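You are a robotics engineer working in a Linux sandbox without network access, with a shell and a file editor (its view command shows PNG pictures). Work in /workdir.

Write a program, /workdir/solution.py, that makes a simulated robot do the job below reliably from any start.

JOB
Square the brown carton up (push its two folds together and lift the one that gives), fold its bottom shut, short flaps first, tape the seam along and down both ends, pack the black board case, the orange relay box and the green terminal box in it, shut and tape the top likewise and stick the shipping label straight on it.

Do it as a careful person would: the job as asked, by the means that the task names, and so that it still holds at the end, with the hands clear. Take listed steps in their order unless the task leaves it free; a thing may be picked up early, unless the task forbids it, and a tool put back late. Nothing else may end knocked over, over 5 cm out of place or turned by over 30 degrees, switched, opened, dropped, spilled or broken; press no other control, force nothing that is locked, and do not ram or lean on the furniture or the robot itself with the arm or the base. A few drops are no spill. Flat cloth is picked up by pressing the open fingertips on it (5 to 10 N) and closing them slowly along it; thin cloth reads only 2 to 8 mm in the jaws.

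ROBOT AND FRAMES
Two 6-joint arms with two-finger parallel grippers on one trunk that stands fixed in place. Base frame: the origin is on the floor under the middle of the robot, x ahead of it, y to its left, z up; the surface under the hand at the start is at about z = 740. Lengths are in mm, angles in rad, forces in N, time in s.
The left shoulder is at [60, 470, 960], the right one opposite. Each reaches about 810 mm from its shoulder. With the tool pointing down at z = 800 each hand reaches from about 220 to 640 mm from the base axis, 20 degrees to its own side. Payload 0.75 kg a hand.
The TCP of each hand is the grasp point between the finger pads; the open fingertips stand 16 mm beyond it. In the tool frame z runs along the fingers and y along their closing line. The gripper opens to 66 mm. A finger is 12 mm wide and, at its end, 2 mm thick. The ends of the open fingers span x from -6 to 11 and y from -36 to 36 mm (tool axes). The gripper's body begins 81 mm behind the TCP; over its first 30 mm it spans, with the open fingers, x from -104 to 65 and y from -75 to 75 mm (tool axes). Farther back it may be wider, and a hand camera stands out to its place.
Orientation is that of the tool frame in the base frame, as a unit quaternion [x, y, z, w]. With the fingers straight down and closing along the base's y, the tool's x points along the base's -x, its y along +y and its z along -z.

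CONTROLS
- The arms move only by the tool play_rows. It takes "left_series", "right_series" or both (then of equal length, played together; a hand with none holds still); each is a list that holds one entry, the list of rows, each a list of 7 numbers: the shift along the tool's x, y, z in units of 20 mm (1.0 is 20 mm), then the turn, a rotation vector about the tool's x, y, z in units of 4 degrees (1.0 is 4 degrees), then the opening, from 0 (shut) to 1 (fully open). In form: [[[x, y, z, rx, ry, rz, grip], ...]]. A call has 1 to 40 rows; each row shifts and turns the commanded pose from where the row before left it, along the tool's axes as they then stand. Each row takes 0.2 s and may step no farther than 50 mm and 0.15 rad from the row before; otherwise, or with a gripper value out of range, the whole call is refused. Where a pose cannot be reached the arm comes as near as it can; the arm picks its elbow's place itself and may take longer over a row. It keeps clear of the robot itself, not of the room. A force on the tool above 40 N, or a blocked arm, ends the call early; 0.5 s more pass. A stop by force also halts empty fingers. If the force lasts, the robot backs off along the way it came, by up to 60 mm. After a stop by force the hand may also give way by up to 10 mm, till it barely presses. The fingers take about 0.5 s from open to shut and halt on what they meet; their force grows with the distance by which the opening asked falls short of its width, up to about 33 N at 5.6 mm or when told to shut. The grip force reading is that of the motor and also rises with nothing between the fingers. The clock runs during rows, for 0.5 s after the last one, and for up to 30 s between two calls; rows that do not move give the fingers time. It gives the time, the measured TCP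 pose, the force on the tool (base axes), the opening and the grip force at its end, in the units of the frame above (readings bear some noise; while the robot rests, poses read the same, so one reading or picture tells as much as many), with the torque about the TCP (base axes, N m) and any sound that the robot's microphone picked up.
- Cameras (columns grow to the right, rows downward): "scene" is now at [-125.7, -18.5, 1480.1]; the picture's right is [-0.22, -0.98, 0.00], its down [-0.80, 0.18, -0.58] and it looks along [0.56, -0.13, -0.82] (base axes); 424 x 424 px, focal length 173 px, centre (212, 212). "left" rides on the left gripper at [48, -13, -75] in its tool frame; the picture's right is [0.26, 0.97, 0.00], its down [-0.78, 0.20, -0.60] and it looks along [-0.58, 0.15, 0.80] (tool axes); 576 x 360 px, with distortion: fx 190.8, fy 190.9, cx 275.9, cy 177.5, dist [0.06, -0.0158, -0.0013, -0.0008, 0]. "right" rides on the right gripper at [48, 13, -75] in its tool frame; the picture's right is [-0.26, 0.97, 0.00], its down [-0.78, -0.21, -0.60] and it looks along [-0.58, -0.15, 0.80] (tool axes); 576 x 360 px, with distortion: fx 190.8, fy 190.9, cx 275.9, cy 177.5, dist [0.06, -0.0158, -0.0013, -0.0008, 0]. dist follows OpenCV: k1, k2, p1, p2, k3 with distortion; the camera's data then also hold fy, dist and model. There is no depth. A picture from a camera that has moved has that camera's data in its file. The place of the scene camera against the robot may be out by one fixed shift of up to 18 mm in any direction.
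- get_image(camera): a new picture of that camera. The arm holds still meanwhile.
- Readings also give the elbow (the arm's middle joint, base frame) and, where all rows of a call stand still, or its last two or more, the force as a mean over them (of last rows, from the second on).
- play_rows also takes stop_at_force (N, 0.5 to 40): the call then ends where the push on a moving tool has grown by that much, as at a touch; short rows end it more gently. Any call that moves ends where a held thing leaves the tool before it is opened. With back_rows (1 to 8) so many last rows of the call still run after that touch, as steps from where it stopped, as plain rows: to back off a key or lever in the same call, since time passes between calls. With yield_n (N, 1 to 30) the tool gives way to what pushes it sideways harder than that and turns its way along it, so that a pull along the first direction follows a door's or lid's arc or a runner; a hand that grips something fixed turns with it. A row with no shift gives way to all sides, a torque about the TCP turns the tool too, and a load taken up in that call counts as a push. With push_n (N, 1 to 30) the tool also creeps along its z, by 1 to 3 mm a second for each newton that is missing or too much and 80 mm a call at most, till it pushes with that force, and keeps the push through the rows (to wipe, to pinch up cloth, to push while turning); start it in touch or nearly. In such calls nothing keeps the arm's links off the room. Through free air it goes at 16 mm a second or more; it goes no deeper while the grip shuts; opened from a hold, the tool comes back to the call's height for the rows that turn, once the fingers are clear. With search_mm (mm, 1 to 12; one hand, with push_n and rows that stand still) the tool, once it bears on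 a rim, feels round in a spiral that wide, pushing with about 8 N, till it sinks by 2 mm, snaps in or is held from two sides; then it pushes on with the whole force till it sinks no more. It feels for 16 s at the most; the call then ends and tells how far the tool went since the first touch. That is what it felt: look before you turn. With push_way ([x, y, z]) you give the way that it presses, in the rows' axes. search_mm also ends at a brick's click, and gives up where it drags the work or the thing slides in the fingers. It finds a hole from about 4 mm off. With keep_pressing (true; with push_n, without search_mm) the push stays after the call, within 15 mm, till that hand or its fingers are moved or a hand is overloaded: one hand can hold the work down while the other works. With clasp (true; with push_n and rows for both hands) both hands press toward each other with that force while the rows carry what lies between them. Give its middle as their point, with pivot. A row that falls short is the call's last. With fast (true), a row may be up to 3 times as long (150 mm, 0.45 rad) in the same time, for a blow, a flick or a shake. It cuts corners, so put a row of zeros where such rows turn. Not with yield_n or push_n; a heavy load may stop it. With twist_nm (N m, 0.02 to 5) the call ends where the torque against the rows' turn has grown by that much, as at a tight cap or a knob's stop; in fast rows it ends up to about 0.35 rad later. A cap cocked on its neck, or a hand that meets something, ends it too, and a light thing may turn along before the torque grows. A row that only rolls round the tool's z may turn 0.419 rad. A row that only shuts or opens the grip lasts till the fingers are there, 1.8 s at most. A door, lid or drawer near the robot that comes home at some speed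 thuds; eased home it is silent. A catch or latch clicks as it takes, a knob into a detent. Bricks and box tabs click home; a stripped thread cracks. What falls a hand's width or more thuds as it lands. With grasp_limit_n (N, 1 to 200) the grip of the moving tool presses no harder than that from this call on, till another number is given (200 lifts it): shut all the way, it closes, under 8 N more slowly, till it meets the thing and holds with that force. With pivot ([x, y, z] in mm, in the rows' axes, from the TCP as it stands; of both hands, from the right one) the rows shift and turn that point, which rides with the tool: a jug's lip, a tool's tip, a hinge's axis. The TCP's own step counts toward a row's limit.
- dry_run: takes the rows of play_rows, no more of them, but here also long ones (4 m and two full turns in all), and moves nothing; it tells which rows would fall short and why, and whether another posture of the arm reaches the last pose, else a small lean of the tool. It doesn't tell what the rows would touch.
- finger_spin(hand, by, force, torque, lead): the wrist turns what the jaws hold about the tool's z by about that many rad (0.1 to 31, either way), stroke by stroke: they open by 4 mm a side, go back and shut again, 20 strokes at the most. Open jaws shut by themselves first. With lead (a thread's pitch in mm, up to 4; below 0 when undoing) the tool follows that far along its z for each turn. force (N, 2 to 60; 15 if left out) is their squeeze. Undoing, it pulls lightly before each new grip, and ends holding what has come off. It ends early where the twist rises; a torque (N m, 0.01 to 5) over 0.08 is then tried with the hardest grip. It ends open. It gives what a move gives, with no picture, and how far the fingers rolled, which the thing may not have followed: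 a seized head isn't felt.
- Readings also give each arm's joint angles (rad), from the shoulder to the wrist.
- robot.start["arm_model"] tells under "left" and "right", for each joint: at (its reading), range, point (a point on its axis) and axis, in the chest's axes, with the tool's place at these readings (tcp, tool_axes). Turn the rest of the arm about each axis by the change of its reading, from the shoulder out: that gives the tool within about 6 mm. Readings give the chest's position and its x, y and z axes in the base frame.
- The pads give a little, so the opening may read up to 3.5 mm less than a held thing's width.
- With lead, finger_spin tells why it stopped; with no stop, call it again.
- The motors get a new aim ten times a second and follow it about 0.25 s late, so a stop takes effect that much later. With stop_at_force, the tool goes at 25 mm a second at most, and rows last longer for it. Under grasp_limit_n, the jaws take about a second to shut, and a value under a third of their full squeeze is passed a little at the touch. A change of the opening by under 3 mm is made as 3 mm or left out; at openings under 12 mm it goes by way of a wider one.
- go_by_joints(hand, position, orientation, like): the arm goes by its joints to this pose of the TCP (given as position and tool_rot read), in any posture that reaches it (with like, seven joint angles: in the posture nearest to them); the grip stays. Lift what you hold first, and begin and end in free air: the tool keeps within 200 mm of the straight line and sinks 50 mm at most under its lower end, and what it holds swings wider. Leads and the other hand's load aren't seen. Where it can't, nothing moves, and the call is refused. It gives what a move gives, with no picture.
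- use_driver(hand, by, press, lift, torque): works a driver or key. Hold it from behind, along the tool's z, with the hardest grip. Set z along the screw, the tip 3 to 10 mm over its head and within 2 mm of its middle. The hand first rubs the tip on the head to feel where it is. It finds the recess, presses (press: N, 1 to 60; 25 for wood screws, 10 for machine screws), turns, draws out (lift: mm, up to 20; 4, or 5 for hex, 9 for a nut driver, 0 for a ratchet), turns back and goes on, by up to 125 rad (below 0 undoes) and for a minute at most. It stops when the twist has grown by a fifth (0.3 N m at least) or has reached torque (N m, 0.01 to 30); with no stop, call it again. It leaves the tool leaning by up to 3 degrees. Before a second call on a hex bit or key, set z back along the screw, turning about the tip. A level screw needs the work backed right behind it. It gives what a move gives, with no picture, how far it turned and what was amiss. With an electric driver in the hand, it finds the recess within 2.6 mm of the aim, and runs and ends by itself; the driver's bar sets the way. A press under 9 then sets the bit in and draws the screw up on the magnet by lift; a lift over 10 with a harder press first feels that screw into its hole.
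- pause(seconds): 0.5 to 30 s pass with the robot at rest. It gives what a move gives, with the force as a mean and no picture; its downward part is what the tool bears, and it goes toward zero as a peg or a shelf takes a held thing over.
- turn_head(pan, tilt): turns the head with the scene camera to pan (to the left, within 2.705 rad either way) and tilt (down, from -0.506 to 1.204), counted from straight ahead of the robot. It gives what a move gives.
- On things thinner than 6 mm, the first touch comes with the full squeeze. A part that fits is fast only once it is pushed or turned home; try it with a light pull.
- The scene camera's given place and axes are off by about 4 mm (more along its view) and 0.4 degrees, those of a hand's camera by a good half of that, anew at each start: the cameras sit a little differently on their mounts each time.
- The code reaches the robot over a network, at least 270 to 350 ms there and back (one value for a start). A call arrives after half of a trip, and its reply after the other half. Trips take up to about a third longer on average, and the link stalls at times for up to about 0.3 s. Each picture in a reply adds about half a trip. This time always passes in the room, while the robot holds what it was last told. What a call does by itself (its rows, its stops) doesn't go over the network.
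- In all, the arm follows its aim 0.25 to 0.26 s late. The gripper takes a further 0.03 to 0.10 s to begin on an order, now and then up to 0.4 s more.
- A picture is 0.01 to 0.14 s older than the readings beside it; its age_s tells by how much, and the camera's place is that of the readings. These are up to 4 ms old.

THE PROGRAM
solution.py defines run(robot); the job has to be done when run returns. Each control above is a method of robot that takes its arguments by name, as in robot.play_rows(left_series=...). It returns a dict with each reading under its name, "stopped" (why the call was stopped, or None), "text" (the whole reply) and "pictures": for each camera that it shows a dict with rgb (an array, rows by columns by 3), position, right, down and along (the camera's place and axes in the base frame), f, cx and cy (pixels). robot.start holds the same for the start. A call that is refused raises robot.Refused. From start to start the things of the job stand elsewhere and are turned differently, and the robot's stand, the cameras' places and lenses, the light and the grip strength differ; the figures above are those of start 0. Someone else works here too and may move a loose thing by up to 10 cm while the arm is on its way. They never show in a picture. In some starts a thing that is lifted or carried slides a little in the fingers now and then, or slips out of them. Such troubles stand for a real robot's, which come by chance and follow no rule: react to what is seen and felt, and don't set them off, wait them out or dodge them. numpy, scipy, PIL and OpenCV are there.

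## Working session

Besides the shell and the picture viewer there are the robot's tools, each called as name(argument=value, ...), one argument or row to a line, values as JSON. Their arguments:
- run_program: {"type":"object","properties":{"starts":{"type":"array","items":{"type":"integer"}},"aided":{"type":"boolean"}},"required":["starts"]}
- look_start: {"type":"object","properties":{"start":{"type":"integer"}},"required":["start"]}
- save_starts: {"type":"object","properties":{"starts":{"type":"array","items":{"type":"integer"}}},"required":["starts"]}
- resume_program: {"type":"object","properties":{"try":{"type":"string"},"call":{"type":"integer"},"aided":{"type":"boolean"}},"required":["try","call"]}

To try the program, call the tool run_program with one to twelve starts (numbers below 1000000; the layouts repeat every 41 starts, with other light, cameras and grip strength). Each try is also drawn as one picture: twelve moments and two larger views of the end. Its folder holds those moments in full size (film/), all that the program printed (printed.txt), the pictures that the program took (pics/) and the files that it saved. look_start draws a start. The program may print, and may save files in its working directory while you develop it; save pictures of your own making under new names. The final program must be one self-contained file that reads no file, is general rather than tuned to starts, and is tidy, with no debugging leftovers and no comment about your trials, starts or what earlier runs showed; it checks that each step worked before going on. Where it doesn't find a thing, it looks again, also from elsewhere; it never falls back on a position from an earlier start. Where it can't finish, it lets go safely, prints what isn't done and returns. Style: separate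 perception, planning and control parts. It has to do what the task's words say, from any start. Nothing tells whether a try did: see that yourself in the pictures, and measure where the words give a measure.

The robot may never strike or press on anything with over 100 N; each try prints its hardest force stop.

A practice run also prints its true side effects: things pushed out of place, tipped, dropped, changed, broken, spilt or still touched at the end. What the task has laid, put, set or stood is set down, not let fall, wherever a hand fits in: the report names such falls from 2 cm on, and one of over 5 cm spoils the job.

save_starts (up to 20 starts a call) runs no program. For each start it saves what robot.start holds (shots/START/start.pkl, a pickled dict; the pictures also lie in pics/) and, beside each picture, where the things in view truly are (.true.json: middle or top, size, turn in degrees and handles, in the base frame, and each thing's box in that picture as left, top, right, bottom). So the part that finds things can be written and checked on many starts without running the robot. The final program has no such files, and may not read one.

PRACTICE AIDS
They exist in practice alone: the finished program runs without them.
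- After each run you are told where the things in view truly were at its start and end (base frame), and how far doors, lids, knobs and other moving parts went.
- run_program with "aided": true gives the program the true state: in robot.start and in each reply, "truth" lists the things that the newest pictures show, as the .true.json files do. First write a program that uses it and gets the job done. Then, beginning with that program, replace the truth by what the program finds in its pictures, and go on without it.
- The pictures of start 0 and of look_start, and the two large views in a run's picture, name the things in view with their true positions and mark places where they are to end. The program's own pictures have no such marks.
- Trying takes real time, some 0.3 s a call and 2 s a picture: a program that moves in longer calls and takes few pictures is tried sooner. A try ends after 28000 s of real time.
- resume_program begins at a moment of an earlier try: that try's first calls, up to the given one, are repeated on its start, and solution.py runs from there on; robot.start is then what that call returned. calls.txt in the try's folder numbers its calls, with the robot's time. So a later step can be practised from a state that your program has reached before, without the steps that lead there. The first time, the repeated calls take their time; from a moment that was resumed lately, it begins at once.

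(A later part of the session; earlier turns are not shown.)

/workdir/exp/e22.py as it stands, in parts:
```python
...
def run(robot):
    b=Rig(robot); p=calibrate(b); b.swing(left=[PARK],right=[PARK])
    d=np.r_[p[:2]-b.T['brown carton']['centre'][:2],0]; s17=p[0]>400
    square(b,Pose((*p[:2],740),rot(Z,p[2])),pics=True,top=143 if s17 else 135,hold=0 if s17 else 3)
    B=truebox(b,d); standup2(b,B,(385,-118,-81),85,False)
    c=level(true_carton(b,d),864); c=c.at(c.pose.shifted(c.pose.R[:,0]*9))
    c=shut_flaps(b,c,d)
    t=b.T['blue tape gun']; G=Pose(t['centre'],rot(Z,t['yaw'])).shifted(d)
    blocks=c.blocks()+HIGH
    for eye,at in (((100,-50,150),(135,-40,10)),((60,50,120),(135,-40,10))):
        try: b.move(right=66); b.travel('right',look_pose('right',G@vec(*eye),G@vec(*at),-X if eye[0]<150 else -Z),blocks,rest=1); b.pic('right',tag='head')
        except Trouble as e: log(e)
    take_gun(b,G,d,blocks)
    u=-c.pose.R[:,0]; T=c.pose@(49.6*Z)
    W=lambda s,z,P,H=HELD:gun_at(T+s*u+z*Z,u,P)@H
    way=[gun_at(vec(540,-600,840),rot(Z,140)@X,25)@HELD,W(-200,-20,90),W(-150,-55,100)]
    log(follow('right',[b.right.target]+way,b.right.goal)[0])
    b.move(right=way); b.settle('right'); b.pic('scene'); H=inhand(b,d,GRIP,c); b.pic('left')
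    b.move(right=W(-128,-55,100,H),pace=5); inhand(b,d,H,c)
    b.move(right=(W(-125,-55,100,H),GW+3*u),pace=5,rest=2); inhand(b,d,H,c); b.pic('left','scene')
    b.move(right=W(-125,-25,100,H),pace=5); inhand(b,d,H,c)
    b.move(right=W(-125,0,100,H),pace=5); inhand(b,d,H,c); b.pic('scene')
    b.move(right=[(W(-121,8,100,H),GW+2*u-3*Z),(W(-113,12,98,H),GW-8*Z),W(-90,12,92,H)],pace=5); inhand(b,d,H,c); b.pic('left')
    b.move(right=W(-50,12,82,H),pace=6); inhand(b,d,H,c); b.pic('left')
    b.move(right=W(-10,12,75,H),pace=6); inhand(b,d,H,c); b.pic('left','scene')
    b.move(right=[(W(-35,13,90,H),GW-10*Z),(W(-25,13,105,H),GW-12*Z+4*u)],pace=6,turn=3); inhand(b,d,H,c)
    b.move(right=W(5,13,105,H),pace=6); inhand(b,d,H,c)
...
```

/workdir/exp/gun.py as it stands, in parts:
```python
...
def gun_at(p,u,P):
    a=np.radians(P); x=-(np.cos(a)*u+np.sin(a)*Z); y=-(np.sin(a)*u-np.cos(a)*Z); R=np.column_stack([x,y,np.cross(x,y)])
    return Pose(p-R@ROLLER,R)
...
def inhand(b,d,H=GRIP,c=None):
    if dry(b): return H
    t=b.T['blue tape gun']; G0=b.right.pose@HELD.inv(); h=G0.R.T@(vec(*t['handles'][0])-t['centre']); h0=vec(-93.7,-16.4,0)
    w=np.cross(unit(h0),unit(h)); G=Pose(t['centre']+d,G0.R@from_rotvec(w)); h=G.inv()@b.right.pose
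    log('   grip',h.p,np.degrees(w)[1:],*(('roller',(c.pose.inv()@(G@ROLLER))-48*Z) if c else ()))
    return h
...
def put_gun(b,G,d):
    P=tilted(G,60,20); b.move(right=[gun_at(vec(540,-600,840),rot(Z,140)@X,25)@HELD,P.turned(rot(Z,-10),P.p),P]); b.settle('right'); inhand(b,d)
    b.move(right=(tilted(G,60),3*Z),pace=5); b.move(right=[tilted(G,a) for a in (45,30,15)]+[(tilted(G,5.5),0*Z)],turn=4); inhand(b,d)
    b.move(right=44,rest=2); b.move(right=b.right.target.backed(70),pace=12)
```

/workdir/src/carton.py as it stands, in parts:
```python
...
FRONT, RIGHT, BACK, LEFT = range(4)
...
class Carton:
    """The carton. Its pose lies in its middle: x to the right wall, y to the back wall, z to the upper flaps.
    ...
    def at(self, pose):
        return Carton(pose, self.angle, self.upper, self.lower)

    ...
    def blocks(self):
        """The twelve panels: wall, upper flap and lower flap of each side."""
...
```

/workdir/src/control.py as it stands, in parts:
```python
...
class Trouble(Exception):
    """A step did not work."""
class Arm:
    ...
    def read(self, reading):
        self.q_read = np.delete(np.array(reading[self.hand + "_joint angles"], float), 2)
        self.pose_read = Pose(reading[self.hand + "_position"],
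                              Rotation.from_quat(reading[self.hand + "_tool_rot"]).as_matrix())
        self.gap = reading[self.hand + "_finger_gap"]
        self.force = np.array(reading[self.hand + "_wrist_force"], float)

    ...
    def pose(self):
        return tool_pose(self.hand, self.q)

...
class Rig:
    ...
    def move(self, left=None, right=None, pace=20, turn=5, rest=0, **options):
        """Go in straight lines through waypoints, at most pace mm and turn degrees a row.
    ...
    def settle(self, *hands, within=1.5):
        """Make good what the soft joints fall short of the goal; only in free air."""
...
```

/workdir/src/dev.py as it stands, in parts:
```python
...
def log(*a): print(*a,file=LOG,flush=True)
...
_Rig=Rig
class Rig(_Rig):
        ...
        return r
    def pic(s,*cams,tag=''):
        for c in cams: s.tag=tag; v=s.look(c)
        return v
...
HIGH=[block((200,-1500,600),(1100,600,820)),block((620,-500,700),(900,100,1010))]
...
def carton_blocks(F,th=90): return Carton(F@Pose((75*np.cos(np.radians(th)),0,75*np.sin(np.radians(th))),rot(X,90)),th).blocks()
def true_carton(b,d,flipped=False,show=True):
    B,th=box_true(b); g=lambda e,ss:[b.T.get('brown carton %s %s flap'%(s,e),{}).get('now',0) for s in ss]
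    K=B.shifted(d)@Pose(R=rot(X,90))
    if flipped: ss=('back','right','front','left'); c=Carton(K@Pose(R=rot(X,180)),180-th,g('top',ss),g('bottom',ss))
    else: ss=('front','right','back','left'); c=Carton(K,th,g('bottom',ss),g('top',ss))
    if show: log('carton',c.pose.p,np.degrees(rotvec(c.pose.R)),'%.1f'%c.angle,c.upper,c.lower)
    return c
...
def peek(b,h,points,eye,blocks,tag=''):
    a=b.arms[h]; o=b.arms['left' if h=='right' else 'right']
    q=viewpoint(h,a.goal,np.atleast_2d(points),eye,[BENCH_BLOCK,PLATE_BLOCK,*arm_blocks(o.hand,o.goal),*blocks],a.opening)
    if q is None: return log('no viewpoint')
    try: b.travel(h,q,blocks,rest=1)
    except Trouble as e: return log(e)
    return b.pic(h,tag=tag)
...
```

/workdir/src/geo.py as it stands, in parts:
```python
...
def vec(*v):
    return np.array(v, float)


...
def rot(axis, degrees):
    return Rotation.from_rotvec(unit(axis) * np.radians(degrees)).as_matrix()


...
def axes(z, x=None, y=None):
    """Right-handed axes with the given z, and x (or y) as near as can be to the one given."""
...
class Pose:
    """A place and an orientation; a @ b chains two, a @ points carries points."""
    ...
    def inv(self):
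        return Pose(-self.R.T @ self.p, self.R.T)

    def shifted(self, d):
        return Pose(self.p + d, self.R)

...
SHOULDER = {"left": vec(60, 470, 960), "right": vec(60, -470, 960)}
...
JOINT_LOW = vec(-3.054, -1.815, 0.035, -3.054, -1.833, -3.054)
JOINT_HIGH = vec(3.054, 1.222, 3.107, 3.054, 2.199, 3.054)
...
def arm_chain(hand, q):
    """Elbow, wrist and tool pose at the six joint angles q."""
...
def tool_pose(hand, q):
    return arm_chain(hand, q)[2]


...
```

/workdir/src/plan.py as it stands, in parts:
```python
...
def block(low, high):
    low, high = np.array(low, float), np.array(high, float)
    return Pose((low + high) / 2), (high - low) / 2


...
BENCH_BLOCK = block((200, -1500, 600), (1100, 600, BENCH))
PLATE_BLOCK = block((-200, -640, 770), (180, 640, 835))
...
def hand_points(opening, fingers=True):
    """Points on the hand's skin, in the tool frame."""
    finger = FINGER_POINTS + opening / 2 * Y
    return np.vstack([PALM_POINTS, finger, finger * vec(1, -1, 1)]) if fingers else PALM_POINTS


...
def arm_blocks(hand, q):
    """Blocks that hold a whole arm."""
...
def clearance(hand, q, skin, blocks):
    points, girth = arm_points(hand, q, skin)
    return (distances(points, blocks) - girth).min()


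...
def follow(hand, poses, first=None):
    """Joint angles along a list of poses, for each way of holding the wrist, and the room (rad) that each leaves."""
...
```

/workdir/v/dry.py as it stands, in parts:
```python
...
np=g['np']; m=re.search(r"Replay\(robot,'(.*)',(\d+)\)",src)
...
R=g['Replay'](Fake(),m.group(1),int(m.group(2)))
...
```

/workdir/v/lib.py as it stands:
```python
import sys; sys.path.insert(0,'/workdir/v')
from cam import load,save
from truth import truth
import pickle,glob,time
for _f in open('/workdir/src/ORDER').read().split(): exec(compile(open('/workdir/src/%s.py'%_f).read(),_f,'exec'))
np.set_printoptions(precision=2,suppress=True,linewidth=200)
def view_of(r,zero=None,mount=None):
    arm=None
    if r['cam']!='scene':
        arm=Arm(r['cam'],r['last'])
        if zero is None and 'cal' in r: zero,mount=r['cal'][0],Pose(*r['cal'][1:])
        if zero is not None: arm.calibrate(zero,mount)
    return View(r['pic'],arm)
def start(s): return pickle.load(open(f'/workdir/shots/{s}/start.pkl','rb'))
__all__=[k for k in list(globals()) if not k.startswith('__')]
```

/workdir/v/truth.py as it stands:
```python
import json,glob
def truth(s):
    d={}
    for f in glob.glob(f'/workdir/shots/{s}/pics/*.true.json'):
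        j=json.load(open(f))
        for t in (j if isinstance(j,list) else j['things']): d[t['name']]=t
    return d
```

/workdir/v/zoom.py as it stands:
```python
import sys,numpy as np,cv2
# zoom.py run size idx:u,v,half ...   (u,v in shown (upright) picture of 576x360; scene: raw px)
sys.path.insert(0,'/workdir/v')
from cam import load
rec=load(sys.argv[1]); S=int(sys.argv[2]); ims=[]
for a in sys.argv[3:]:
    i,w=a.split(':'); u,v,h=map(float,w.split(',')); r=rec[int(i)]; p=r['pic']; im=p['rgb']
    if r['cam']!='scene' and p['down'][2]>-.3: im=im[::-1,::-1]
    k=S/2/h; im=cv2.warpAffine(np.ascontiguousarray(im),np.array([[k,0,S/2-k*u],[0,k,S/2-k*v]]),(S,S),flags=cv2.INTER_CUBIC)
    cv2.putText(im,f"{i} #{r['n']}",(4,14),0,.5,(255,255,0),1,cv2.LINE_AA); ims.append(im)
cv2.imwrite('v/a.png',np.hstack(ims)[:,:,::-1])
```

View /workdir/v/a.png

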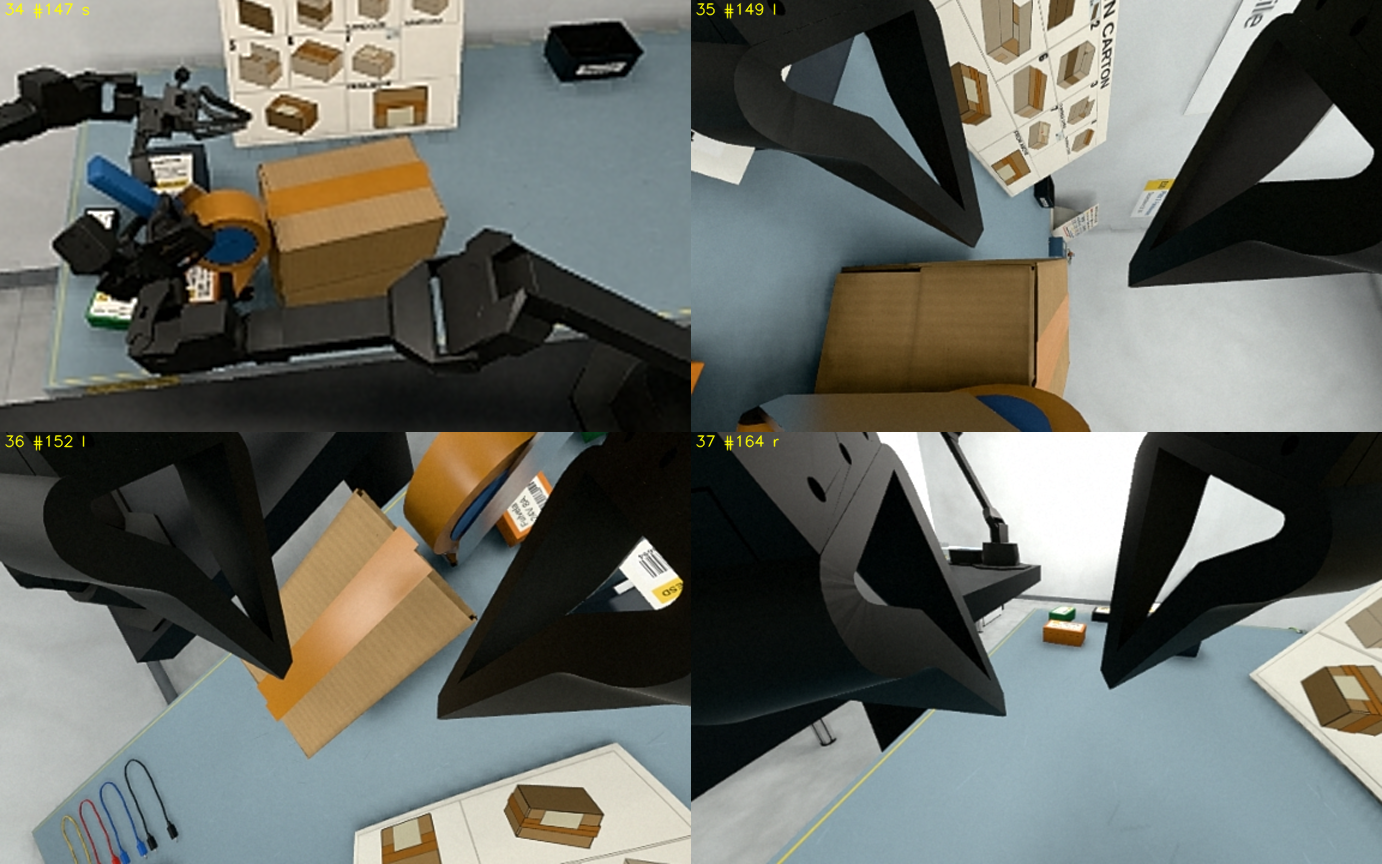

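```bash
cd /workdir && python3 v/zoom.py last 380 26:265,90,45 27:290,100,50 28:320,100,70 29:320,100,70 && cp v/a.png v/b.png && python3 v/zoom.py last 380 35:295,280,50 36:340,100,40 36:235,225,40 25:440,100,50 && python3 -c "
import cv2,numpy as np
cv2.imwrite('v/a.png',np.vstack([cv2.imread('v/b.png'),cv2.imread('v/a.png')]))"
```

```text
(no output)
```

View /workdir/v/a.png

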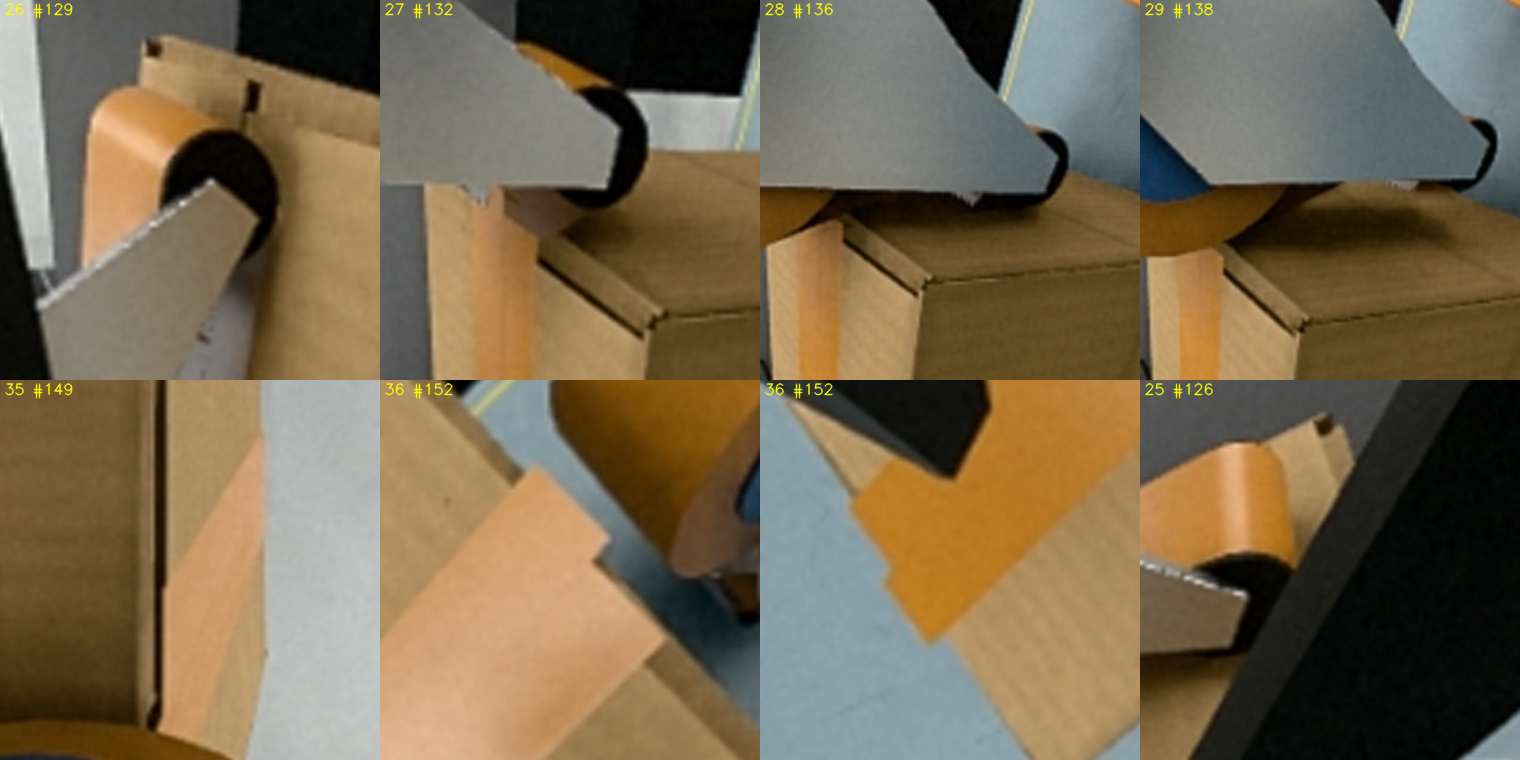

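```bash
cd /workdir && python3 - <<'E'
s=open('exp/e22.py').read()
a=s.index("    b.move(right=W(-128,-55,100,H)")
s=s[:a]+"""    v=c.pose.R[:,1]
    for y,P,off,f in ((-48,85,6,4),(0,85,20,6),(48,85,34,8)):
        V=lambda s,z:W(s,z,P,H).shifted(y*v)
        b.move(right=(V(-150,-80),GW)); b.settle('right'); inhand(b,d,H,c)
        b.move(right=V(-129,-80),pace=5); b.move(right=(V(-129+off,-80),GW+f*u),pace=4,rest=2); inhand(b,d,H,c); log(b.last['right_finger_force'],b.last['right_ft_torque'])
        for z in (-60,-40,-20): b.move(right=V(-129+off,z),pace=6); inhand(b,d,H,c)
        b.move(right=(V(-150,-20),GW),pace=6); inhand(b,d,H,c)
        for s in (-190,-240): b.move(right=V(s,-20),pace=10); inhand(b,d,H,c); b.pic('scene')
    put_gun(b,G,d)
    peek(b,'right',c.pose@np.array([(113,0,50),(113,0,-50)]),c.pose@vec(240,0,60),c.blocks()+HIGH)
"""
open('exp/e23.py','w').write(s)
s=open('src/dev.py').read()
s=s.replace("""    def pic(s,*cams""","""    strict=True
    def play(s,*a,**k):
        ok=_Rig.play(s,*a,**k)
        if not ok and s.strict and 'stop_at_force' not in k and s.n>s.robot.call: raise Trouble('stopped')
        return ok
    def pic(s,*cams""")
open('src/dev.py','w').write(s)
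E
./mk exp/e23.py 033_start17 102; timeout 200 python3 v/dry.py | tail -4
```

```text
21:25:17
27.8 [0.0, 0.18, 0.19]
27.8 [0.0, 0.18, 0.19]

#142 pic right 
```

resume_program(
  try="033_start17",
  call=102,
  aided=true,
)

```text
start 17: the program ran to its end; ended at 344 s after 45 calls; force stops 0; side effects: sp carton back bottom is still touched; sp carton front bottom is still touched; picture: runs/036_start17/film.png
truly, at the start (base frame, mm): brown carton middle [425.0, -135.0, 742.0], turned -90.0 degrees; black board case middle [479.0, 236.0, 753.0], turned 173.0 degrees; brown carton inside top [383.0, -135.0, 818.0], turned -90.0 degrees; orange relay box middle [367.0, 69.0, 757.0], turned 174.0 degrees; green terminal box middle [341.0, 196.0, 755.0], turned 75.0 degrees; shipping label middle [535.0, 110.0, 815.0], turned -90.0 degrees; brown carton back bottom flap middle [339.0, -285.0, 751.0], turned to 0.0 degrees (shut 90.0, open 0.0); brown carton front bottom flap middle [339.0, -135.0, 742.0], turned to 0.0 degrees (shut 90.0, open 0.0); brown carton back wall middle [425.0, -285.0, 751.0], turned to 178.0 degrees (shut 90.0, open 0.0); brown carton left bottom flap middle [343.0, -100.0, 748.0], turned to 0.0 degrees (shut 90.0, open 0.0); brown carton left wall middle [425.0, -100.0, 748.0], turned to 2.0 degrees (shut 90.0, open 0.0); brown carton back top flap middle [511.0, -285.0, 751.0], turned to 0.0 degrees (shut 90.0, open 0.0); brown carton front top flap middle [511.0, -135.0, 742.0], turned to 0.0 degrees (shut 90.0, open 0.0); brown carton left top flap middle [507.0, -100.0, 748.0], turned to 0.0 degrees (shut 90.0, open 0.0); label feeder middle [561.0, 110.0, 777.0], turned -90.0 degrees; blue tape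 gun middle [449.0, -533.0, 769.0], turned 5.0 degrees
truly, at the end (base frame, mm): brown carton middle [322.0, -140.0, 864.0], turned -80.0 degrees; black board case middle [479.0, 236.0, 753.0], turned 173.0 degrees; brown carton inside top [397.0, -127.0, 906.0], turned -80.0 degrees; orange relay box middle [367.0, 69.0, 757.0], turned 174.0 degrees; green terminal box middle [341.0, 196.0, 755.0], turned 75.0 degrees; shipping label middle [535.0, 110.0, 815.0], turned -90.0 degrees; brown carton left bottom flap middle [384.0, -58.0, 908.0], turned to 90.0 degrees (shut 90.0, open 0.0); brown carton right wall middle [416.0, -240.0, 864.0], turned to 87.8 degrees (shut 90.0, open 0.0); brown carton front bottom flap middle [359.0, -134.0, 912.0], turned to 90.3 degrees (shut 90.0, open 0.0); brown carton back bottom flap middle [436.0, -127.0, 912.0], turned to 90.3 degrees (shut 90.0, open 0.0); brown carton left wall middle [379.0, -20.0, 864.0], turned to 87.8 degrees (shut 90.0, open 0.0); brown carton right bottom flap middle [411.0, -203.0, 908.0], turned to 90.0 degrees (shut 90.0, open 0.0); brown carton right top flap middle [416.0, -241.0, 781.0], turned to -0.0 degrees (shut 90.0, open 0.0); brown carton back wall middle [474.0, -120.0, 864.0], turned to 92.2 degrees (shut 90.0, open 0.0); brown carton left top flap middle [379.0, -20.0, 781.0], turned to 0.0 degrees (shut 90.0, open 0.0); brown carton front top flap middle [320.0, -141.0, 778.0], turned to -2.8 degrees (shut 90.0, open 0.0)
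truly, parts that move: brown carton back bottom flap turns from 90 (shut) to 0 (open) degrees: 0 at the start, 0 to 90.3 on the way, 90.3 at the end; brown carton front bottom flap turns from 90 (shut) to 0 (open) degrees: 0 at the start, 0 to 90.3 on the way, 90.3 at the end; brown carton back wall turns from 90 (shut) to 0 (open) degrees: 178 at the start, 92.2 to 178 on the way, 92.2 at the end; brown carton left bottom flap turns from 90 (shut) to 0 (open) degrees: 0 at the start, 0 to 90 on the way, 90 at the end; brown carton left wall turns from 90 (shut) to 0 (open) degrees: 2 at the start, 2 to 87.8 on the way, 87.8 at the end; brown carton back top flap turns from 90 (shut) to 0 (open) degrees: 0 at the start, 0 to 0 on the way, 0 at the end; brown carton front top flap turns from 90 (shut) to 0 (open) degrees: 0 at the start, -2.8 to 0 on the way, -2.8 at the end; brown carton left top flap turns from 90 (shut) to 0 (open) degrees: 0 at the start, 0 to 0 on the way, 0 at the end
```

```bash
cd /workdir && ./lg 102; python3 v/show.py last 3 0.9 18: 
```

```text
21:28:30
runs/036_start17
#102 pic left 
#103 R(385 -296 1034) e(-0 0 -1)1 F(2 2 -3) g21.8 
 grip [-57.2 -16.7 -9. ] [3.9 0.4] roller [146.1 -47.8 -78.3]
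#104 R(381 -276 1033) e(-0 -1 -1)0 F(-2 -7 -2) g21.8 
#105 R(379 -267 1034) e(-2 3 -0)2 F(-3 -7 -4) g21.8 
 grip [-56.6 -16.3 -8.7] [4.2 0.7] roller [125.5 -48.3 -78. ]
27.7 [-0.23, -0.24, 0.0]
#106 R(379 -266 1052) e(-2 4 -2)2 F(2 0 -12) g21.8 
 grip [-57.4 -16.2 -8.7] [4.4 0.6] roller [124.6 -48.6 -61. ]
#107 R(379 -265 1072) e(-2 4 -3)2 F(1 1 -12) g21.8 
 grip [-57.1 -16.7 -8.8] [4.5 0.6] roller [124.6 -48.5 -41. ]
#108 R(378 -264 1091) e(-2 6 -3)2 F(2 1 -12) g21.8 
 grip [-57.1 -17.4 -8.5] [4.3 1.1] roller [126.5 -48.9 -21.4]
#109 R(386 -295 1093) e(0 1 -1)0 F(5 9 -6) g21.8 
 grip [-57.2 -16.2 -8.6] [4.6 1.6] roller [150.4 -45.2 -19.3]
#110 R(393 -335 1094) e(0 1 -1)0 F(6 8 -5) g21.8 
 grip [-57.4 -16.2 -9.3] [4.7 0.9] roller [188. -45.5 -18.8]
#111 pic scene 
#112 R(402 -384 1094) e(1 1 -1)1 F(7 6 -5) g21.8 
 grip [-57.1 -16.4 -10.8] [4.8 1.3] roller [238.6 -46. -18.8]
#113 pic scene 
#114 R(433 -289 1035) e(0 -0 1)1 F(-4 -6 -1) g21.8 
 grip [-57.6 -16.4 -9.3] [4.9 1.4] roller [149.9 4.3 -77.9]
#115 R(429 -268 1034) e(-0 -1 -0)1 F(-4 -6 -2) g21.8 
#116 R(424 -244 1034) e(-2 4 -1)4 F(-3 -11 -2) g22.1 
 grip [-57.5 -16.6 -8.3] [5.2 4.1] roller [129.6 2.6 -79.4]
28.4 [-0.66, 0.11, 0.27]
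#117 R(423 -243 1050) e(-2 5 -5)4 F(2 -2 -12) g22.1 
 grip [-57.1 -15.6 -9.2] [6.6 4.3] roller [128.1 5.1 -63.5]
#118 R(423 -241 1069) e(-3 7 -5)4 F(1 -2 -13) g22.1 
 grip [-57. -16.9 -9.2] [6.7 4.4] roller [128.7 5.1 -43.6]
#119 R(423 -242 1091) e(-2 6 -3)4 F(4 -0 -11) g22.1 
 grip [-57.8 -16. -8.8] [7.1 4.4] roller [128.5 7.9 -22.5]
#120 R(433 -287 1092) e(0 1 -2)0 F(6 8 -6) g21.8 heard: rip 
 grip [-59. -16.2 -9.3] [6.9 1.9] roller [151.4 10. -22.4]
#121 R(440 -327 1093) e(1 1 -2)1 F(7 7 -6) g21.8 
 grip [-58. -16. -10.1] [7.7 1.8] roller [190.2 11.7 -21.2]
#122 pic scene 
#123 R(449 -377 1093) e(1 0 -2)1 F(8 6 -5) g21.8 heard: snap 
 grip [-58.3 -15.3 -10.7] [7.5 2.4] roller [242.3 10.7 -21.5]
#124 pic scene 
#125 R(480 -281 1034) e(0 -1 -0)1 F(-6 -5 -1) g21.8 
#126 R(480 -278 1035) e(-0 2 0)0 F(7 6 -10) g21.8 
#127 R(479 -281 1031) e(-1 -1 -4)1 F(4 3 -10) g21.8 
#128 R(481 -279 1037) e(1 1 3)1 F(2 1 -10) g21.8 
 grip [-58.9 -17. -10. ] [7.4 2.1] roller [153.7 61.9 -77.5]
#129 R(477 -259 1038) e(1 1 4)1 F(-4 -5 -1) g21.8 
#130 R(467 -217 1038) e(-4 9 3)5 F(-4 -10 -1) g23.5 
 grip [-60.4 -16.8 -8.8] [8.1 9. ] roller [131.2 61.9 -76.4]
28.1 [-0.64, 0.28, 0.04]
#131 R(467 -216 1053) e(-4 10 -1)5 F(1 -3 -13) g23.5 
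 grip [-59.9 -16.3 -8.8] [8.1 9.3] roller [130. 61.7 -60.4]
#132 R(467 -216 1072) e(-4 10 -2)5 F(2 -2 -12) g23.5 
 grip [-59.9 -16.2 -8.7] [8.1 9.1] roller [129.3 61.7 -41.4]
#133 R(467 -215 1093) e(-4 11 -2)5 F(2 -2 -13) g23.5 
 grip [-60.6 -16.7 -8.8] [8. 9.] roller [129.3 61.8 -21.4]
#134 R(481 -279 1097) e(1 1 2)1 F(8 8 -7) g21.8 
 grip [-61.4 -16.1 -10.3] [9. 2.7] roller [155.1 67.9 -20.6]
#135 R(488 -319 1096) e(1 1 1)1 F(8 7 -6) g21.8 
 grip [-61.3 -15.7 -10.8] [9.1 2.4] roller [194.1 67. -21.5]
#136 pic scene 
#137 R(497 -368 1096) e(2 1 1)1 F(9 4 -6) g21.8 
 grip [-61.1 -15.8 -11.6] [9.3 2.1] roller [242.3 66.8 -21.1]
#138 pic scene 
#139 R(395 -595 807) e(-2 -3 -2)1 F(-6 6 1) g21.8 
#140 R(398 -591 807) e(-0 1 -2)1 F(8 -9 -12) g21.8 
#141 R(397 -590 809) e(-0 1 -0)1 F(8 -7 -12) g21.8 
 grip [-57.9 -17.6 -8.9] [11.4 0.6]
#142 R(399 -593 792) e(1 -1 3)3 F(-7 4 5) g21.8 
#143 R(393 -552 764) e(-1 2 -0)2 F(7 -1 -7) g21.8 
 grip [-57.9 -16.9 -9.1] [1.5 0.7]
#144 R(394 -552 765) e(-1 2 1)1 F(6 -2 -6) g43.9 |gun (450 -532 769) y8 t0 
#145 R(395 -561 834) e(-0 0 1)1 F(1 1 -7) g43.9 |carton (322 -140 864) y-80 t90 
#146 R(413 -288 884) e(-2 0 2)1 F(1 1 2) g43.9 
#147 pic right 
last 23
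```

View /workdir/v/a.png

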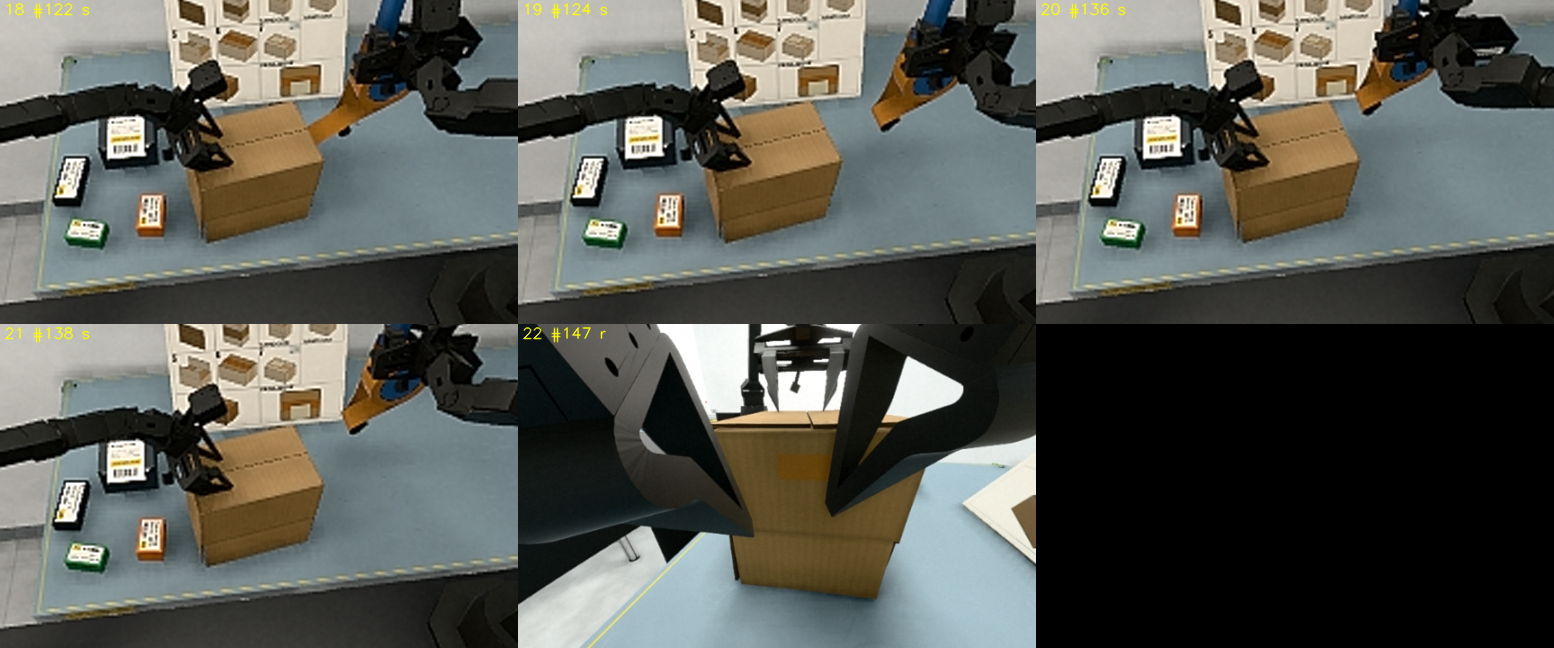

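```bash
cd /workdir && cat v/lay.py | head -40; python3 - <<'E'
import sys; sys.path.insert(0,'v')
from truth import truth
for s in range(40):
    T=truth(s); f=lambda n:('%3.0f,%4.0f,%4.0f'%(*T[n]['centre'][:2],T[n]['yaw']) if n in T else '     --      ')
    print('%2d'%s,*[f(n) for n in ('brown carton','label feeder','black board case','orange relay box','green terminal box','blue tape gun')],f('carton leaflet')[:8],sep=' |')
E
```

```text
from lib import *
W=330; ims=[]
names=['black board case','orange relay box','green terminal box']
for s in range(40):
    T=truth(s); im=np.full((200,W,3),255,np.uint8); k=.27
    px=lambda p:(int((400-p[1])*k),int((860-p[0])*k))
    def rect(c,size,yaw,col,off=(0,0)):
        P=Pose((*c[:2],0),rot(Z,yaw)); cv2.fillPoly(im,[np.array([px(P@vec(off[0]+a*size[0]/2,off[1]+b*size[1]/2,0)) for a,b in((1,1),(1,-1),(-1,-1),(-1,1))])],col)
    for h in HANDS: cv2.circle(im,px(SHOULDER[h]),int(580*k),(200,200,200),1)
    if 'brown carton' in T: t=T['brown carton']; rect(t['centre'],(370,248),t['yaw'],(90,140,190),(75,0))
    o=''
    for n,c in zip(names,((0,0,0),(0,120,255),(0,160,0))):
        if n in T: t=T[n]; rect(t['centre'],t['size'],t['yaw'],c); o+=' %d/%d'%tuple(np.hypot(*(vec(*t['centre'])-SHOULDER[h])[:2]) for h in HANDS)
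    if 'label feeder' in T: t=T['label feeder']; rect(t['centre'],t['size'],t['yaw'],(150,150,150)); o+=' F%d'%np.hypot(*(vec(*t['centre'])-SHOULDER['left'])[:2])
    if 'blue tape gun' in T: t=T['blue tape gun']; rect(t['centre'],(125,22),t['yaw'],(255,0,0),(-94,-17)); rect(t['centre'],(112,112),t['yaw'],(255,120,0),(33,9)); rect(t['centre'],(60,30),t['yaw'],(255,120,0),(120,-45))
    cv2.line(im,px((230,0)),px((700,0)),(0,0,255),1); cv2.line(im,px((230,400)),px((230,-800)),(0,0,255),1)
    cv2.putText(im,str(s)+o,(2,12),0,.4,(0,0,0),1); cv2.rectangle(im,(0,0),(W-1,199),(0,0,0)); ims.append(im)
cv2.imwrite('a.png',np.vstack([np.hstack(ims[i:i+5]) for i in range(0,40,5)]))
 0 |450,-179, -90 |674,  88, -78 |496, 172, -68 |396,  31,  24 |489,  36, -88 |     --       |     -- 
 1 |418,-223, -88 |531, 122,-106 |355, 125,  -2 |303, -67,-179 |476, -50, 150 |466,-541, -16 |     -- 
 2 |386, -93, -72 |637, 164, -76 |463, 256,  63 |345, 115, -28 |501, 108, -76 |     --       |     -- 
 3 |343,-222, -80 |488,  -3, -75 |340,  75, -82 |442, 131,-170 |300, -47, 121 |476,-656,   9 |683,-328
 4 |     --       |536,  81,-101 |395, 218,-117 |318, -19,  74 |378,  93,-177 |     --       |     -- 
 5 |     --       |620, 202, -94 |373, 312,  -4 |340, 151,  79 |436, 206,   1 |453,-396,  11 |     -- 
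 6 |428,-152, -63 |586,  99, -99 |421, 177, 167 |321,  62,-115 |423,  57, -67 |     --       |     -- 
 7 |399, -81, -76 |598, 173, -93 |317, 337, 176 |457, 278,  -7 |439, 171, 124 |     --       |     -- 
 8 |466,-261, -83 |603,   3, -87 |417,  14, -42 |564, 131, 112 |342,-122,-112 |541,-595, -17 |     -- 
 9 |359,-137, -66 |515,  90,-103 |517, 227,  15 |289,  56,  89 |387,  39,-170 |     --       |     -- 
10 |     --       |561, 110, -90 |344, 220, 153 |414,  97, 161 |513, 223,  39 |     --       |     -- 
11 |427, -75, -76 |588, 183, -69 |389, 203,  -1 |290,  77, 103 |405, 107,-114 |     --       |     -- 
12 |466,-225, -75 |566,  50, -76 |519, 188, -25 |328,  73, -80 |420,  10, -35 |479,-563,  20 |     -- 
13 |455,-192, -88 |634,  30, -79 |354, 124,  17 |362, -22,  -5 |499, -11, -92 |     --       |822,-341
14 |     --       |587,  83,-106 |382, 118,  82 |350, -17, 111 |442, -47,  -7 |454,-507,   6 |763,-314
15 |430,-183, -73 |540, 126, -59 |333, 225,-151 |302,  67,  87 |392, 106, -35 |469,-539,  19 |     -- 
16 |318,-102, -85 |585,  45, -97 |482, 224, 162 |319,  70,  17 |455, 107, -75 |     --       |     -- 
17 |425,-135, -90 |561, 110, -90 |479, 236, 173 |367,  69, 174 |341, 196,  75 |449,-533,   5 |     -- 
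18 |420,-157, -87 |615, 101,-124 |372, 197, -69 |312,  31,  75 |394,  44,  81 |480,-508,  -5 |     -- 
19 |     --       |556, 120, -62 |364, 158, -99 |331, -16, -43 |493, -19,  78 |476,-628,  13 |760,-196
20 |     --       |548, 133, -83 |425, 204, -90 |309,  61,-161 |422,  57, 154 |     --       |     -- 
21 |405,-104, -79 |591, 235, -73 |330, 250,  90 |438,  96, -47 |304, 118, 139 |     --       |     -- 
22 |408,-129, -69 |592,  59, -99 |433, 213, 180 |342, 128,  -2 |443,  97,-149 |     --       |     -- 
23 |454,-136, -94 |598, 120,-100 |417, 189,   1 |295, -13,-111 |406,  58,-137 |     --       |729,-249
24 |475, -85, -90 |611, 160, -90 |432, 240, 120 |438, 133,-180 |554, 275,  44 |499,-483,   5 |     -- 
25 |459,-297, -67 |627, -13, -73 |490,  24,  70 |333,  54,  15 |463, -97, -17 |478,-637, -10 |     -- 
26 |423,-123, -99 |561, 110, -90 |348, 216,  -8 |337,  68, -66 |440,  73, 142 |449,-533,   5 |     -- 
27 |     --       |563, -34, -97 |583, 114, 123 |406, -81, -23 |365,  28, -50 |530,-625,  13 |     -- 
28 |370, -58, -68 |588,  78, -97 |514, 247,-111 |325, 130, -82 |409, 156, -76 |     --       |     -- 
29 |     --       |     --       |356, 210,  75 |315,  70, -45 |491, 122, 112 |     --       |     -- 
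30 |517, -54, -92 |552, 152, -90 |355, 266,  53 |347, 108,  55 |494, 273, -24 |     --       |     -- 
31 |417,-162,-104 |577, 100,-129 |440, 148, -93 |288,  67,  84 |432,  30, 177 |     --       |694,-220
32 |416, -85, -62 |670, 198,-105 |392, 309,  88 |530, 276,-115 |438, 163,  24 |488,-402, -13 |     -- 
33 |425, -35, -90 |561, 210, -90 |420, 322, -29 |300, 113,  -1 |428, 156,  73 |     --       |     -- 
34 |329,-143, -85 |620, 105, -95 |471, 205, 152 |323, 215,-132 |419,  95, -76 |     --       |     -- 
35 |347,-174, -94 |573,   8,-107 |426, 105,  91 |301, 122, 175 |324, -16, 176 |     --       |     -- 
36 |     --       |611,  60, -90 |405, 178,-167 |328, -24, 179 |450,  63,-177 |499,-583,   5 |     -- 
37 |     --       |611, 110, -90 |460, 217, 156 |337, 100, -27 |329, 229, 123 |     --       |     -- 
38 |     --       |638,  39, -72 |443, 112,  59 |341,-101, 104 |654, 182,  92 |482,-577,  16 |     -- 
39 |368,-110, -74 |549,  86, -88 |481, 230,   4 |343, 220, 156 |395,  99,-171 |     --       |     -- 
```

```bash
cd /workdir && cat > v/audit.py <<'E'
"""kinematic audit: ideal robot, reports tight postures"""
import sys,os; sys.path.insert(0,'/workdir/v')
from lib import *
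import lib, traceback
g=vars(lib); os.chdir('/tmp'); exec(open('/workdir/src/dev.py').read(),g)
def use(*fs):
    for f in fs: exec(compile(open('/workdir/exp/%s.py'%f).read(),f,'exec'),g)
class Ideal(g['Rig']):
    def __init__(s):
        class R: start=start(17); n=0; call=0
        super().__init__(R); s.rows=[]; s.line=0
    def play(s,paths,rest=0,**k):
        fr=[f for f in traceback.extract_stack() if f.filename not in('control','plan','<string>') and 'audit' not in f.filename][-1]; s.robot.n+=1
        for step in zip(*paths.values()):
            for h,(q,o,p) in zip(paths,step): a=s.arms[h]; a.goal=q; a.q_read=q-a.zero; a.opening=a.gap=o; a.push=p
            s.rows.append(((fr.filename[-8:],fr.lineno),set(paths),{h:(a.goal,a.opening) for h,a in s.arms.items()},sys._getframe(1).f_code.co_name))
        return True
    def look(s,c): return None
    def call(s,*a,**k): return {}
    def report(s,verbose=False):
        out={}
        for where,hs,st,kind in s.rows:
            for h in hs:
                q,o=st[h]; w=arm_chain(h,q)[1]-SHOULDER[h]; oh='left' if h=='right' else 'right'
                v=vec(np.degrees(min((q-JOINT_LOW).min(),(JOINT_HIGH-q).min())),np.degrees(q[2]),np.degrees(abs(q[4])) if kind=='move' else 99,np.hypot(*w[:2]),clearance(h,q,hand_points(o),arm_blocks(oh,st[oh][0])),clearance(h,q,hand_points(o,False),[BENCH_BLOCK,PLATE_BLOCK]))
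                out[where,h]=np.minimum(out.get((where,h),v),v)
        lim=vec(9,60,14,190,15,12); names='lim q3 q5 axis other bench'.split(); res=[]
        for (where,h),v in out.items():
            bad=' '.join('%s=%.0f'%(n,x) for n,x,l in zip(names,v,lim) if x<l or verbose)
            if bad: res.append('%s:%d%s %s'%(*where,h[0].upper(),bad))
        return res
g['DRY']=True
def put(b,h,q,o=0): a=b.arms[h]; a.goal=q; a.q_read=q; a.opening=o
E
cat > v/a1.py <<'E'
from audit import *
use('sq','gun')
for z in (864,792):
  for x,y,yaw in ((385,-118,-81),(385,-140,-70),(375,-140,-70),(385,-160,-70),(385,-140,-60),(370,-170,-80)):
    b=Ideal(); c=Carton(Pose((x,y,z),rot(Z,yaw))); g['true_carton']=lambda *a:c
    P=g['pinch'](c,BACK,25,52); put(b,'left',g['PARK']); r,path=follow('right',[P]); put(b,'right',path[0])
    try: g['shut_flaps'](b,c,0,z); e=''
    except Trouble as t: e=t
    print(z,x,y,yaw,np.degrees(path[0]).round(),e,b.report())
E
cd v; timeout 500 python3 a1.py
```

```text
864 385 -118 -81 [ 22.  25.  85.  56.  68. -99.]  ['sq:101L axis=138', 'sq:113L q5=1', 'sq:121L q5=1', 'sq:122L q5=3', 'sq:123L q5=10', 'sq:129L q5=11']
864 385 -140 -70 [  20.   31.   75.   53.   80. -102.]  ['sq:101L axis=138', 'sq:113L q5=12', 'sq:122L q5=12', 'sq:123L q5=12', 'sq:129L q5=13']
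864 375 -140 -70 [  21.   29.   78.   53.   79. -103.]  ['sq:101L axis=138', 'sq:113L q5=11', 'sq:122L q5=12', 'sq:123L q5=12', 'sq:129L q5=13']
864 385 -160 -70 [  18.   30.   77.   53.   81. -104.]  ['sq:101L axis=138', 'sq:129L q3=57']
864 385 -140 -60 [  22.   38.   62.   51.   90. -103.]  ['sq:101L axis=138', 'sq:105R q3=55', 'sq:107R q3=55']
864 370 -170 -80 [  16.   20.   93.   56.   72. -105.]  ['sq:101L axis=138', 'sq:103L q3=59', 'sq:113L q5=8', 'sq:121L q5=8', 'sq:122L q5=9', 'sq:123L q5=11', 'sq:129L q3=48 q5=11', 'sq:131L q3=57']
792 385 -118 -81 [  22.   31.   90.   60.   62. -109.] the left arm cannot reach [444. -37. 847.] ['sq:101L axis=138']
792 385 -140 -70 [  20.   37.   80.   55.   74. -111.]  ['sq:101L axis=138', 'sq:113L q5=3', 'sq:122L q5=8', 'sq:123L q5=8', 'sq:129L q5=10']
792 375 -140 -70 [  21.   35.   83.   56.   73. -112.]  ['sq:101L axis=138', 'sq:113L q5=3', 'sq:122L q5=9', 'sq:123L q5=9', 'sq:129L q5=11']
792 385 -160 -70 [  18.   35.   82.   55.   75. -113.]  ['sq:101L axis=138', 'sq:113L q5=6', 'sq:122L q5=9', 'sq:123L q5=9', 'sq:129L q5=10']
792 385 -140 -60 [  22.   43.   68.   52.   83. -111.]  ['sq:101L axis=138', 'sq:103L q5=7', 'sq:104L q5=8', 'sq:109L q5=8', 'sq:113L q5=5', 'sq:131L q5=14', 'sq:132L q5=14']
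792 370 -170 -80 [  16.   27.   97.   60.   65. -115.]  ['sq:101L axis=138', 'sq:113L q5=2', 'sq:119R axis=169', 'sq:121L q5=7', 'sq:122L q5=2', 'sq:123L q5=1', 'sq:129L q3=59 q5=1']
```

```bash
cd /workdir && cat >> exp/gun.py <<'E'
def tape_ways(c,H):
    u=-c.pose.R[:,0]; T=c.pose@(49.6*Z)
    W=lambda s,z,P,N=0,D=0,a=0:(gun_at(T+s*u+z*Z,u,P)@H,GW+rot(np.cross(Z,u),a)@(D*u-N*Z))
    def arc(end,a,P,N,off):
        s,k=np.sin(np.radians(a)),np.cos(np.radians(a)); return W(end*113.2+(13-off)*s,13*k,P,N,1.5,a)
    w={}
    w['near']=[W(-200,-20,85),W(-150,-64,88)]
    w['touch']=[W(-128,-64,88),W(-114,-64,88,5,0,-90)]
    w['up']=[W(-114,-50,88,5,1.5,-90),arc(-1,-90,88,5,12)]
    w['corner']=[arc(-1,a,P,N,12) for a,P,N in ((-60,92,4.5),(-30,98,4),(0,102,4))]
    w['half']=[W(-95,13,105,6,1.5),W(-75,13,105,9,1.5),W(-10,13,105,9,1.5)]
    w['rest']=[W(50,13,100,9,1.5),W(85,13,75,6,1.5),W(108,13,56,4,1)]
    w['over']=[arc(1,a,P,N,8) for a,P,N in ((25,50,4),(55,44,4))]+[arc(1,90,40,4,12)]
    w['down']=[W(114,-62,40,4,1.5,90)]
    w['cut']=[W(135,-66,45),W(190,-70,70),W(240,-50,88)]
    return w
def steady(c,x=-90,y=60,tilt=50,side=40,roll=0):
    lean=c.pose.R@rot(Z,-side)@-X; z=-(np.sin(np.radians(tilt))*lean+np.cos(np.radians(tilt))*Z)
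    R=axes(z,x=-Z)@rot(Z,roll); k=R.T@-Z
    return Pose(c.pose@vec(x,y,49.6)-R@vec(2+6*np.tanh(4*k[0]),2*np.tanh(4*k[1]),16),R)
E
cat > v/a2.py <<'E'
from audit import *
use('sq','gun'); H=g['HELD']
LEAF=block((620,-500,700),(900,100,1010))
for z in (864,792):
  for x,y,yaw in ((385,-140,-70),):
    c=Carton(Pose((x,y,z),rot(Z,yaw))); w=g['tape_ways'](c,H)
    room,path=follow('right',[p for k in w for p,_ in w[k]]); print(z,room,min(np.degrees(q[2]) for q in path),np.degrees(path[0]))
    room,path=follow('right',[w['half'][-1][0]]+[p for k in ('rest','over','down','cut') for p,_ in w[k]])
    B=sum([g['gun_blocks'](tool_pose('right',q)@H.inv())+arm_blocks('right',q) for q in path[::2]],[])
    res=[]
    for x0,tilt,side,roll in itertools.product((-95,-70,-40),(35,45,55,65),(25,35,45,55,65),(0,45,90,135,180,-45,-90,-135)):
        P=g['steady'](c,x0,62,tilt,side,roll); r,p=follow('left',[P])
        if r<.15 or p[0][2]<np.radians(55): continue
        cl=clearance('left',p[0],hand_points(0),B); top=clearance('left',p[0],hand_points(0,False),c.at(c.pose).blocks()[::3]+[LEAF,BENCH_BLOCK])
        res.append((round(min(cl,top)),x0,tilt,side,roll,round(r,2),np.degrees(p[0]).round().tolist()))
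    for r in sorted(res)[::-1][:7]: print(r)
E
cd v; timeout 500 python3 a2.py
```

```text
864 0.4460625878935299 73.47277748803738 [ 20.5 -13.4 139.3  10.1 -36.7 -13.2]
(27, -95, 65, 45, 135, np.float64(0.39), [37.0, 48.0, 63.0, 70.0, 71.0, 120.0])
(27, -95, 65, 45, -45, np.float64(0.38), [37.0, 48.0, 62.0, 69.0, 71.0, -59.0])
(25, -95, 65, 45, 180, np.float64(0.39), [37.0, 48.0, 64.0, 70.0, 71.0, 74.0])
(25, -95, 65, 45, 0, np.float64(0.4), [37.0, 47.0, 64.0, 70.0, 71.0, -105.0])
(25, -95, 65, 45, -90, np.float64(0.38), [37.0, 48.0, 63.0, 70.0, 71.0, -15.0])
(23, -95, 55, 45, 180, np.float64(0.42), [39.0, 46.0, 61.0, 58.0, 69.0, 84.0])
(23, -95, 55, 45, -45, np.float64(0.4), [39.0, 47.0, 58.0, 58.0, 70.0, -50.0])
792 0.3150358445334558 73.47242940277614 [ 20.5  -0.8 144.8   7.4 -54.7  -9.3]
(27, -95, 65, 45, 135, np.float64(0.26), [37.0, 55.0, 64.0, 73.0, 68.0, 112.0])
(27, -95, 65, 45, -45, np.float64(0.26), [37.0, 55.0, 63.0, 72.0, 69.0, -67.0])
(25, -70, 65, 45, 180, np.float64(0.18), [38.0, 59.0, 55.0, 71.0, 69.0, 72.0])
(25, -95, 65, 45, 180, np.float64(0.27), [37.0, 55.0, 65.0, 73.0, 68.0, 66.0])
(25, -95, 65, 45, 0, np.float64(0.27), [37.0, 54.0, 65.0, 73.0, 68.0, -113.0])
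(25, -95, 65, 45, -90, np.float64(0.26), [37.0, 55.0, 64.0, 73.0, 68.0, -23.0])
(23, -95, 55, 45, 180, np.float64(0.31), [39.0, 52.0, 63.0, 61.0, 65.0, 76.0])
```

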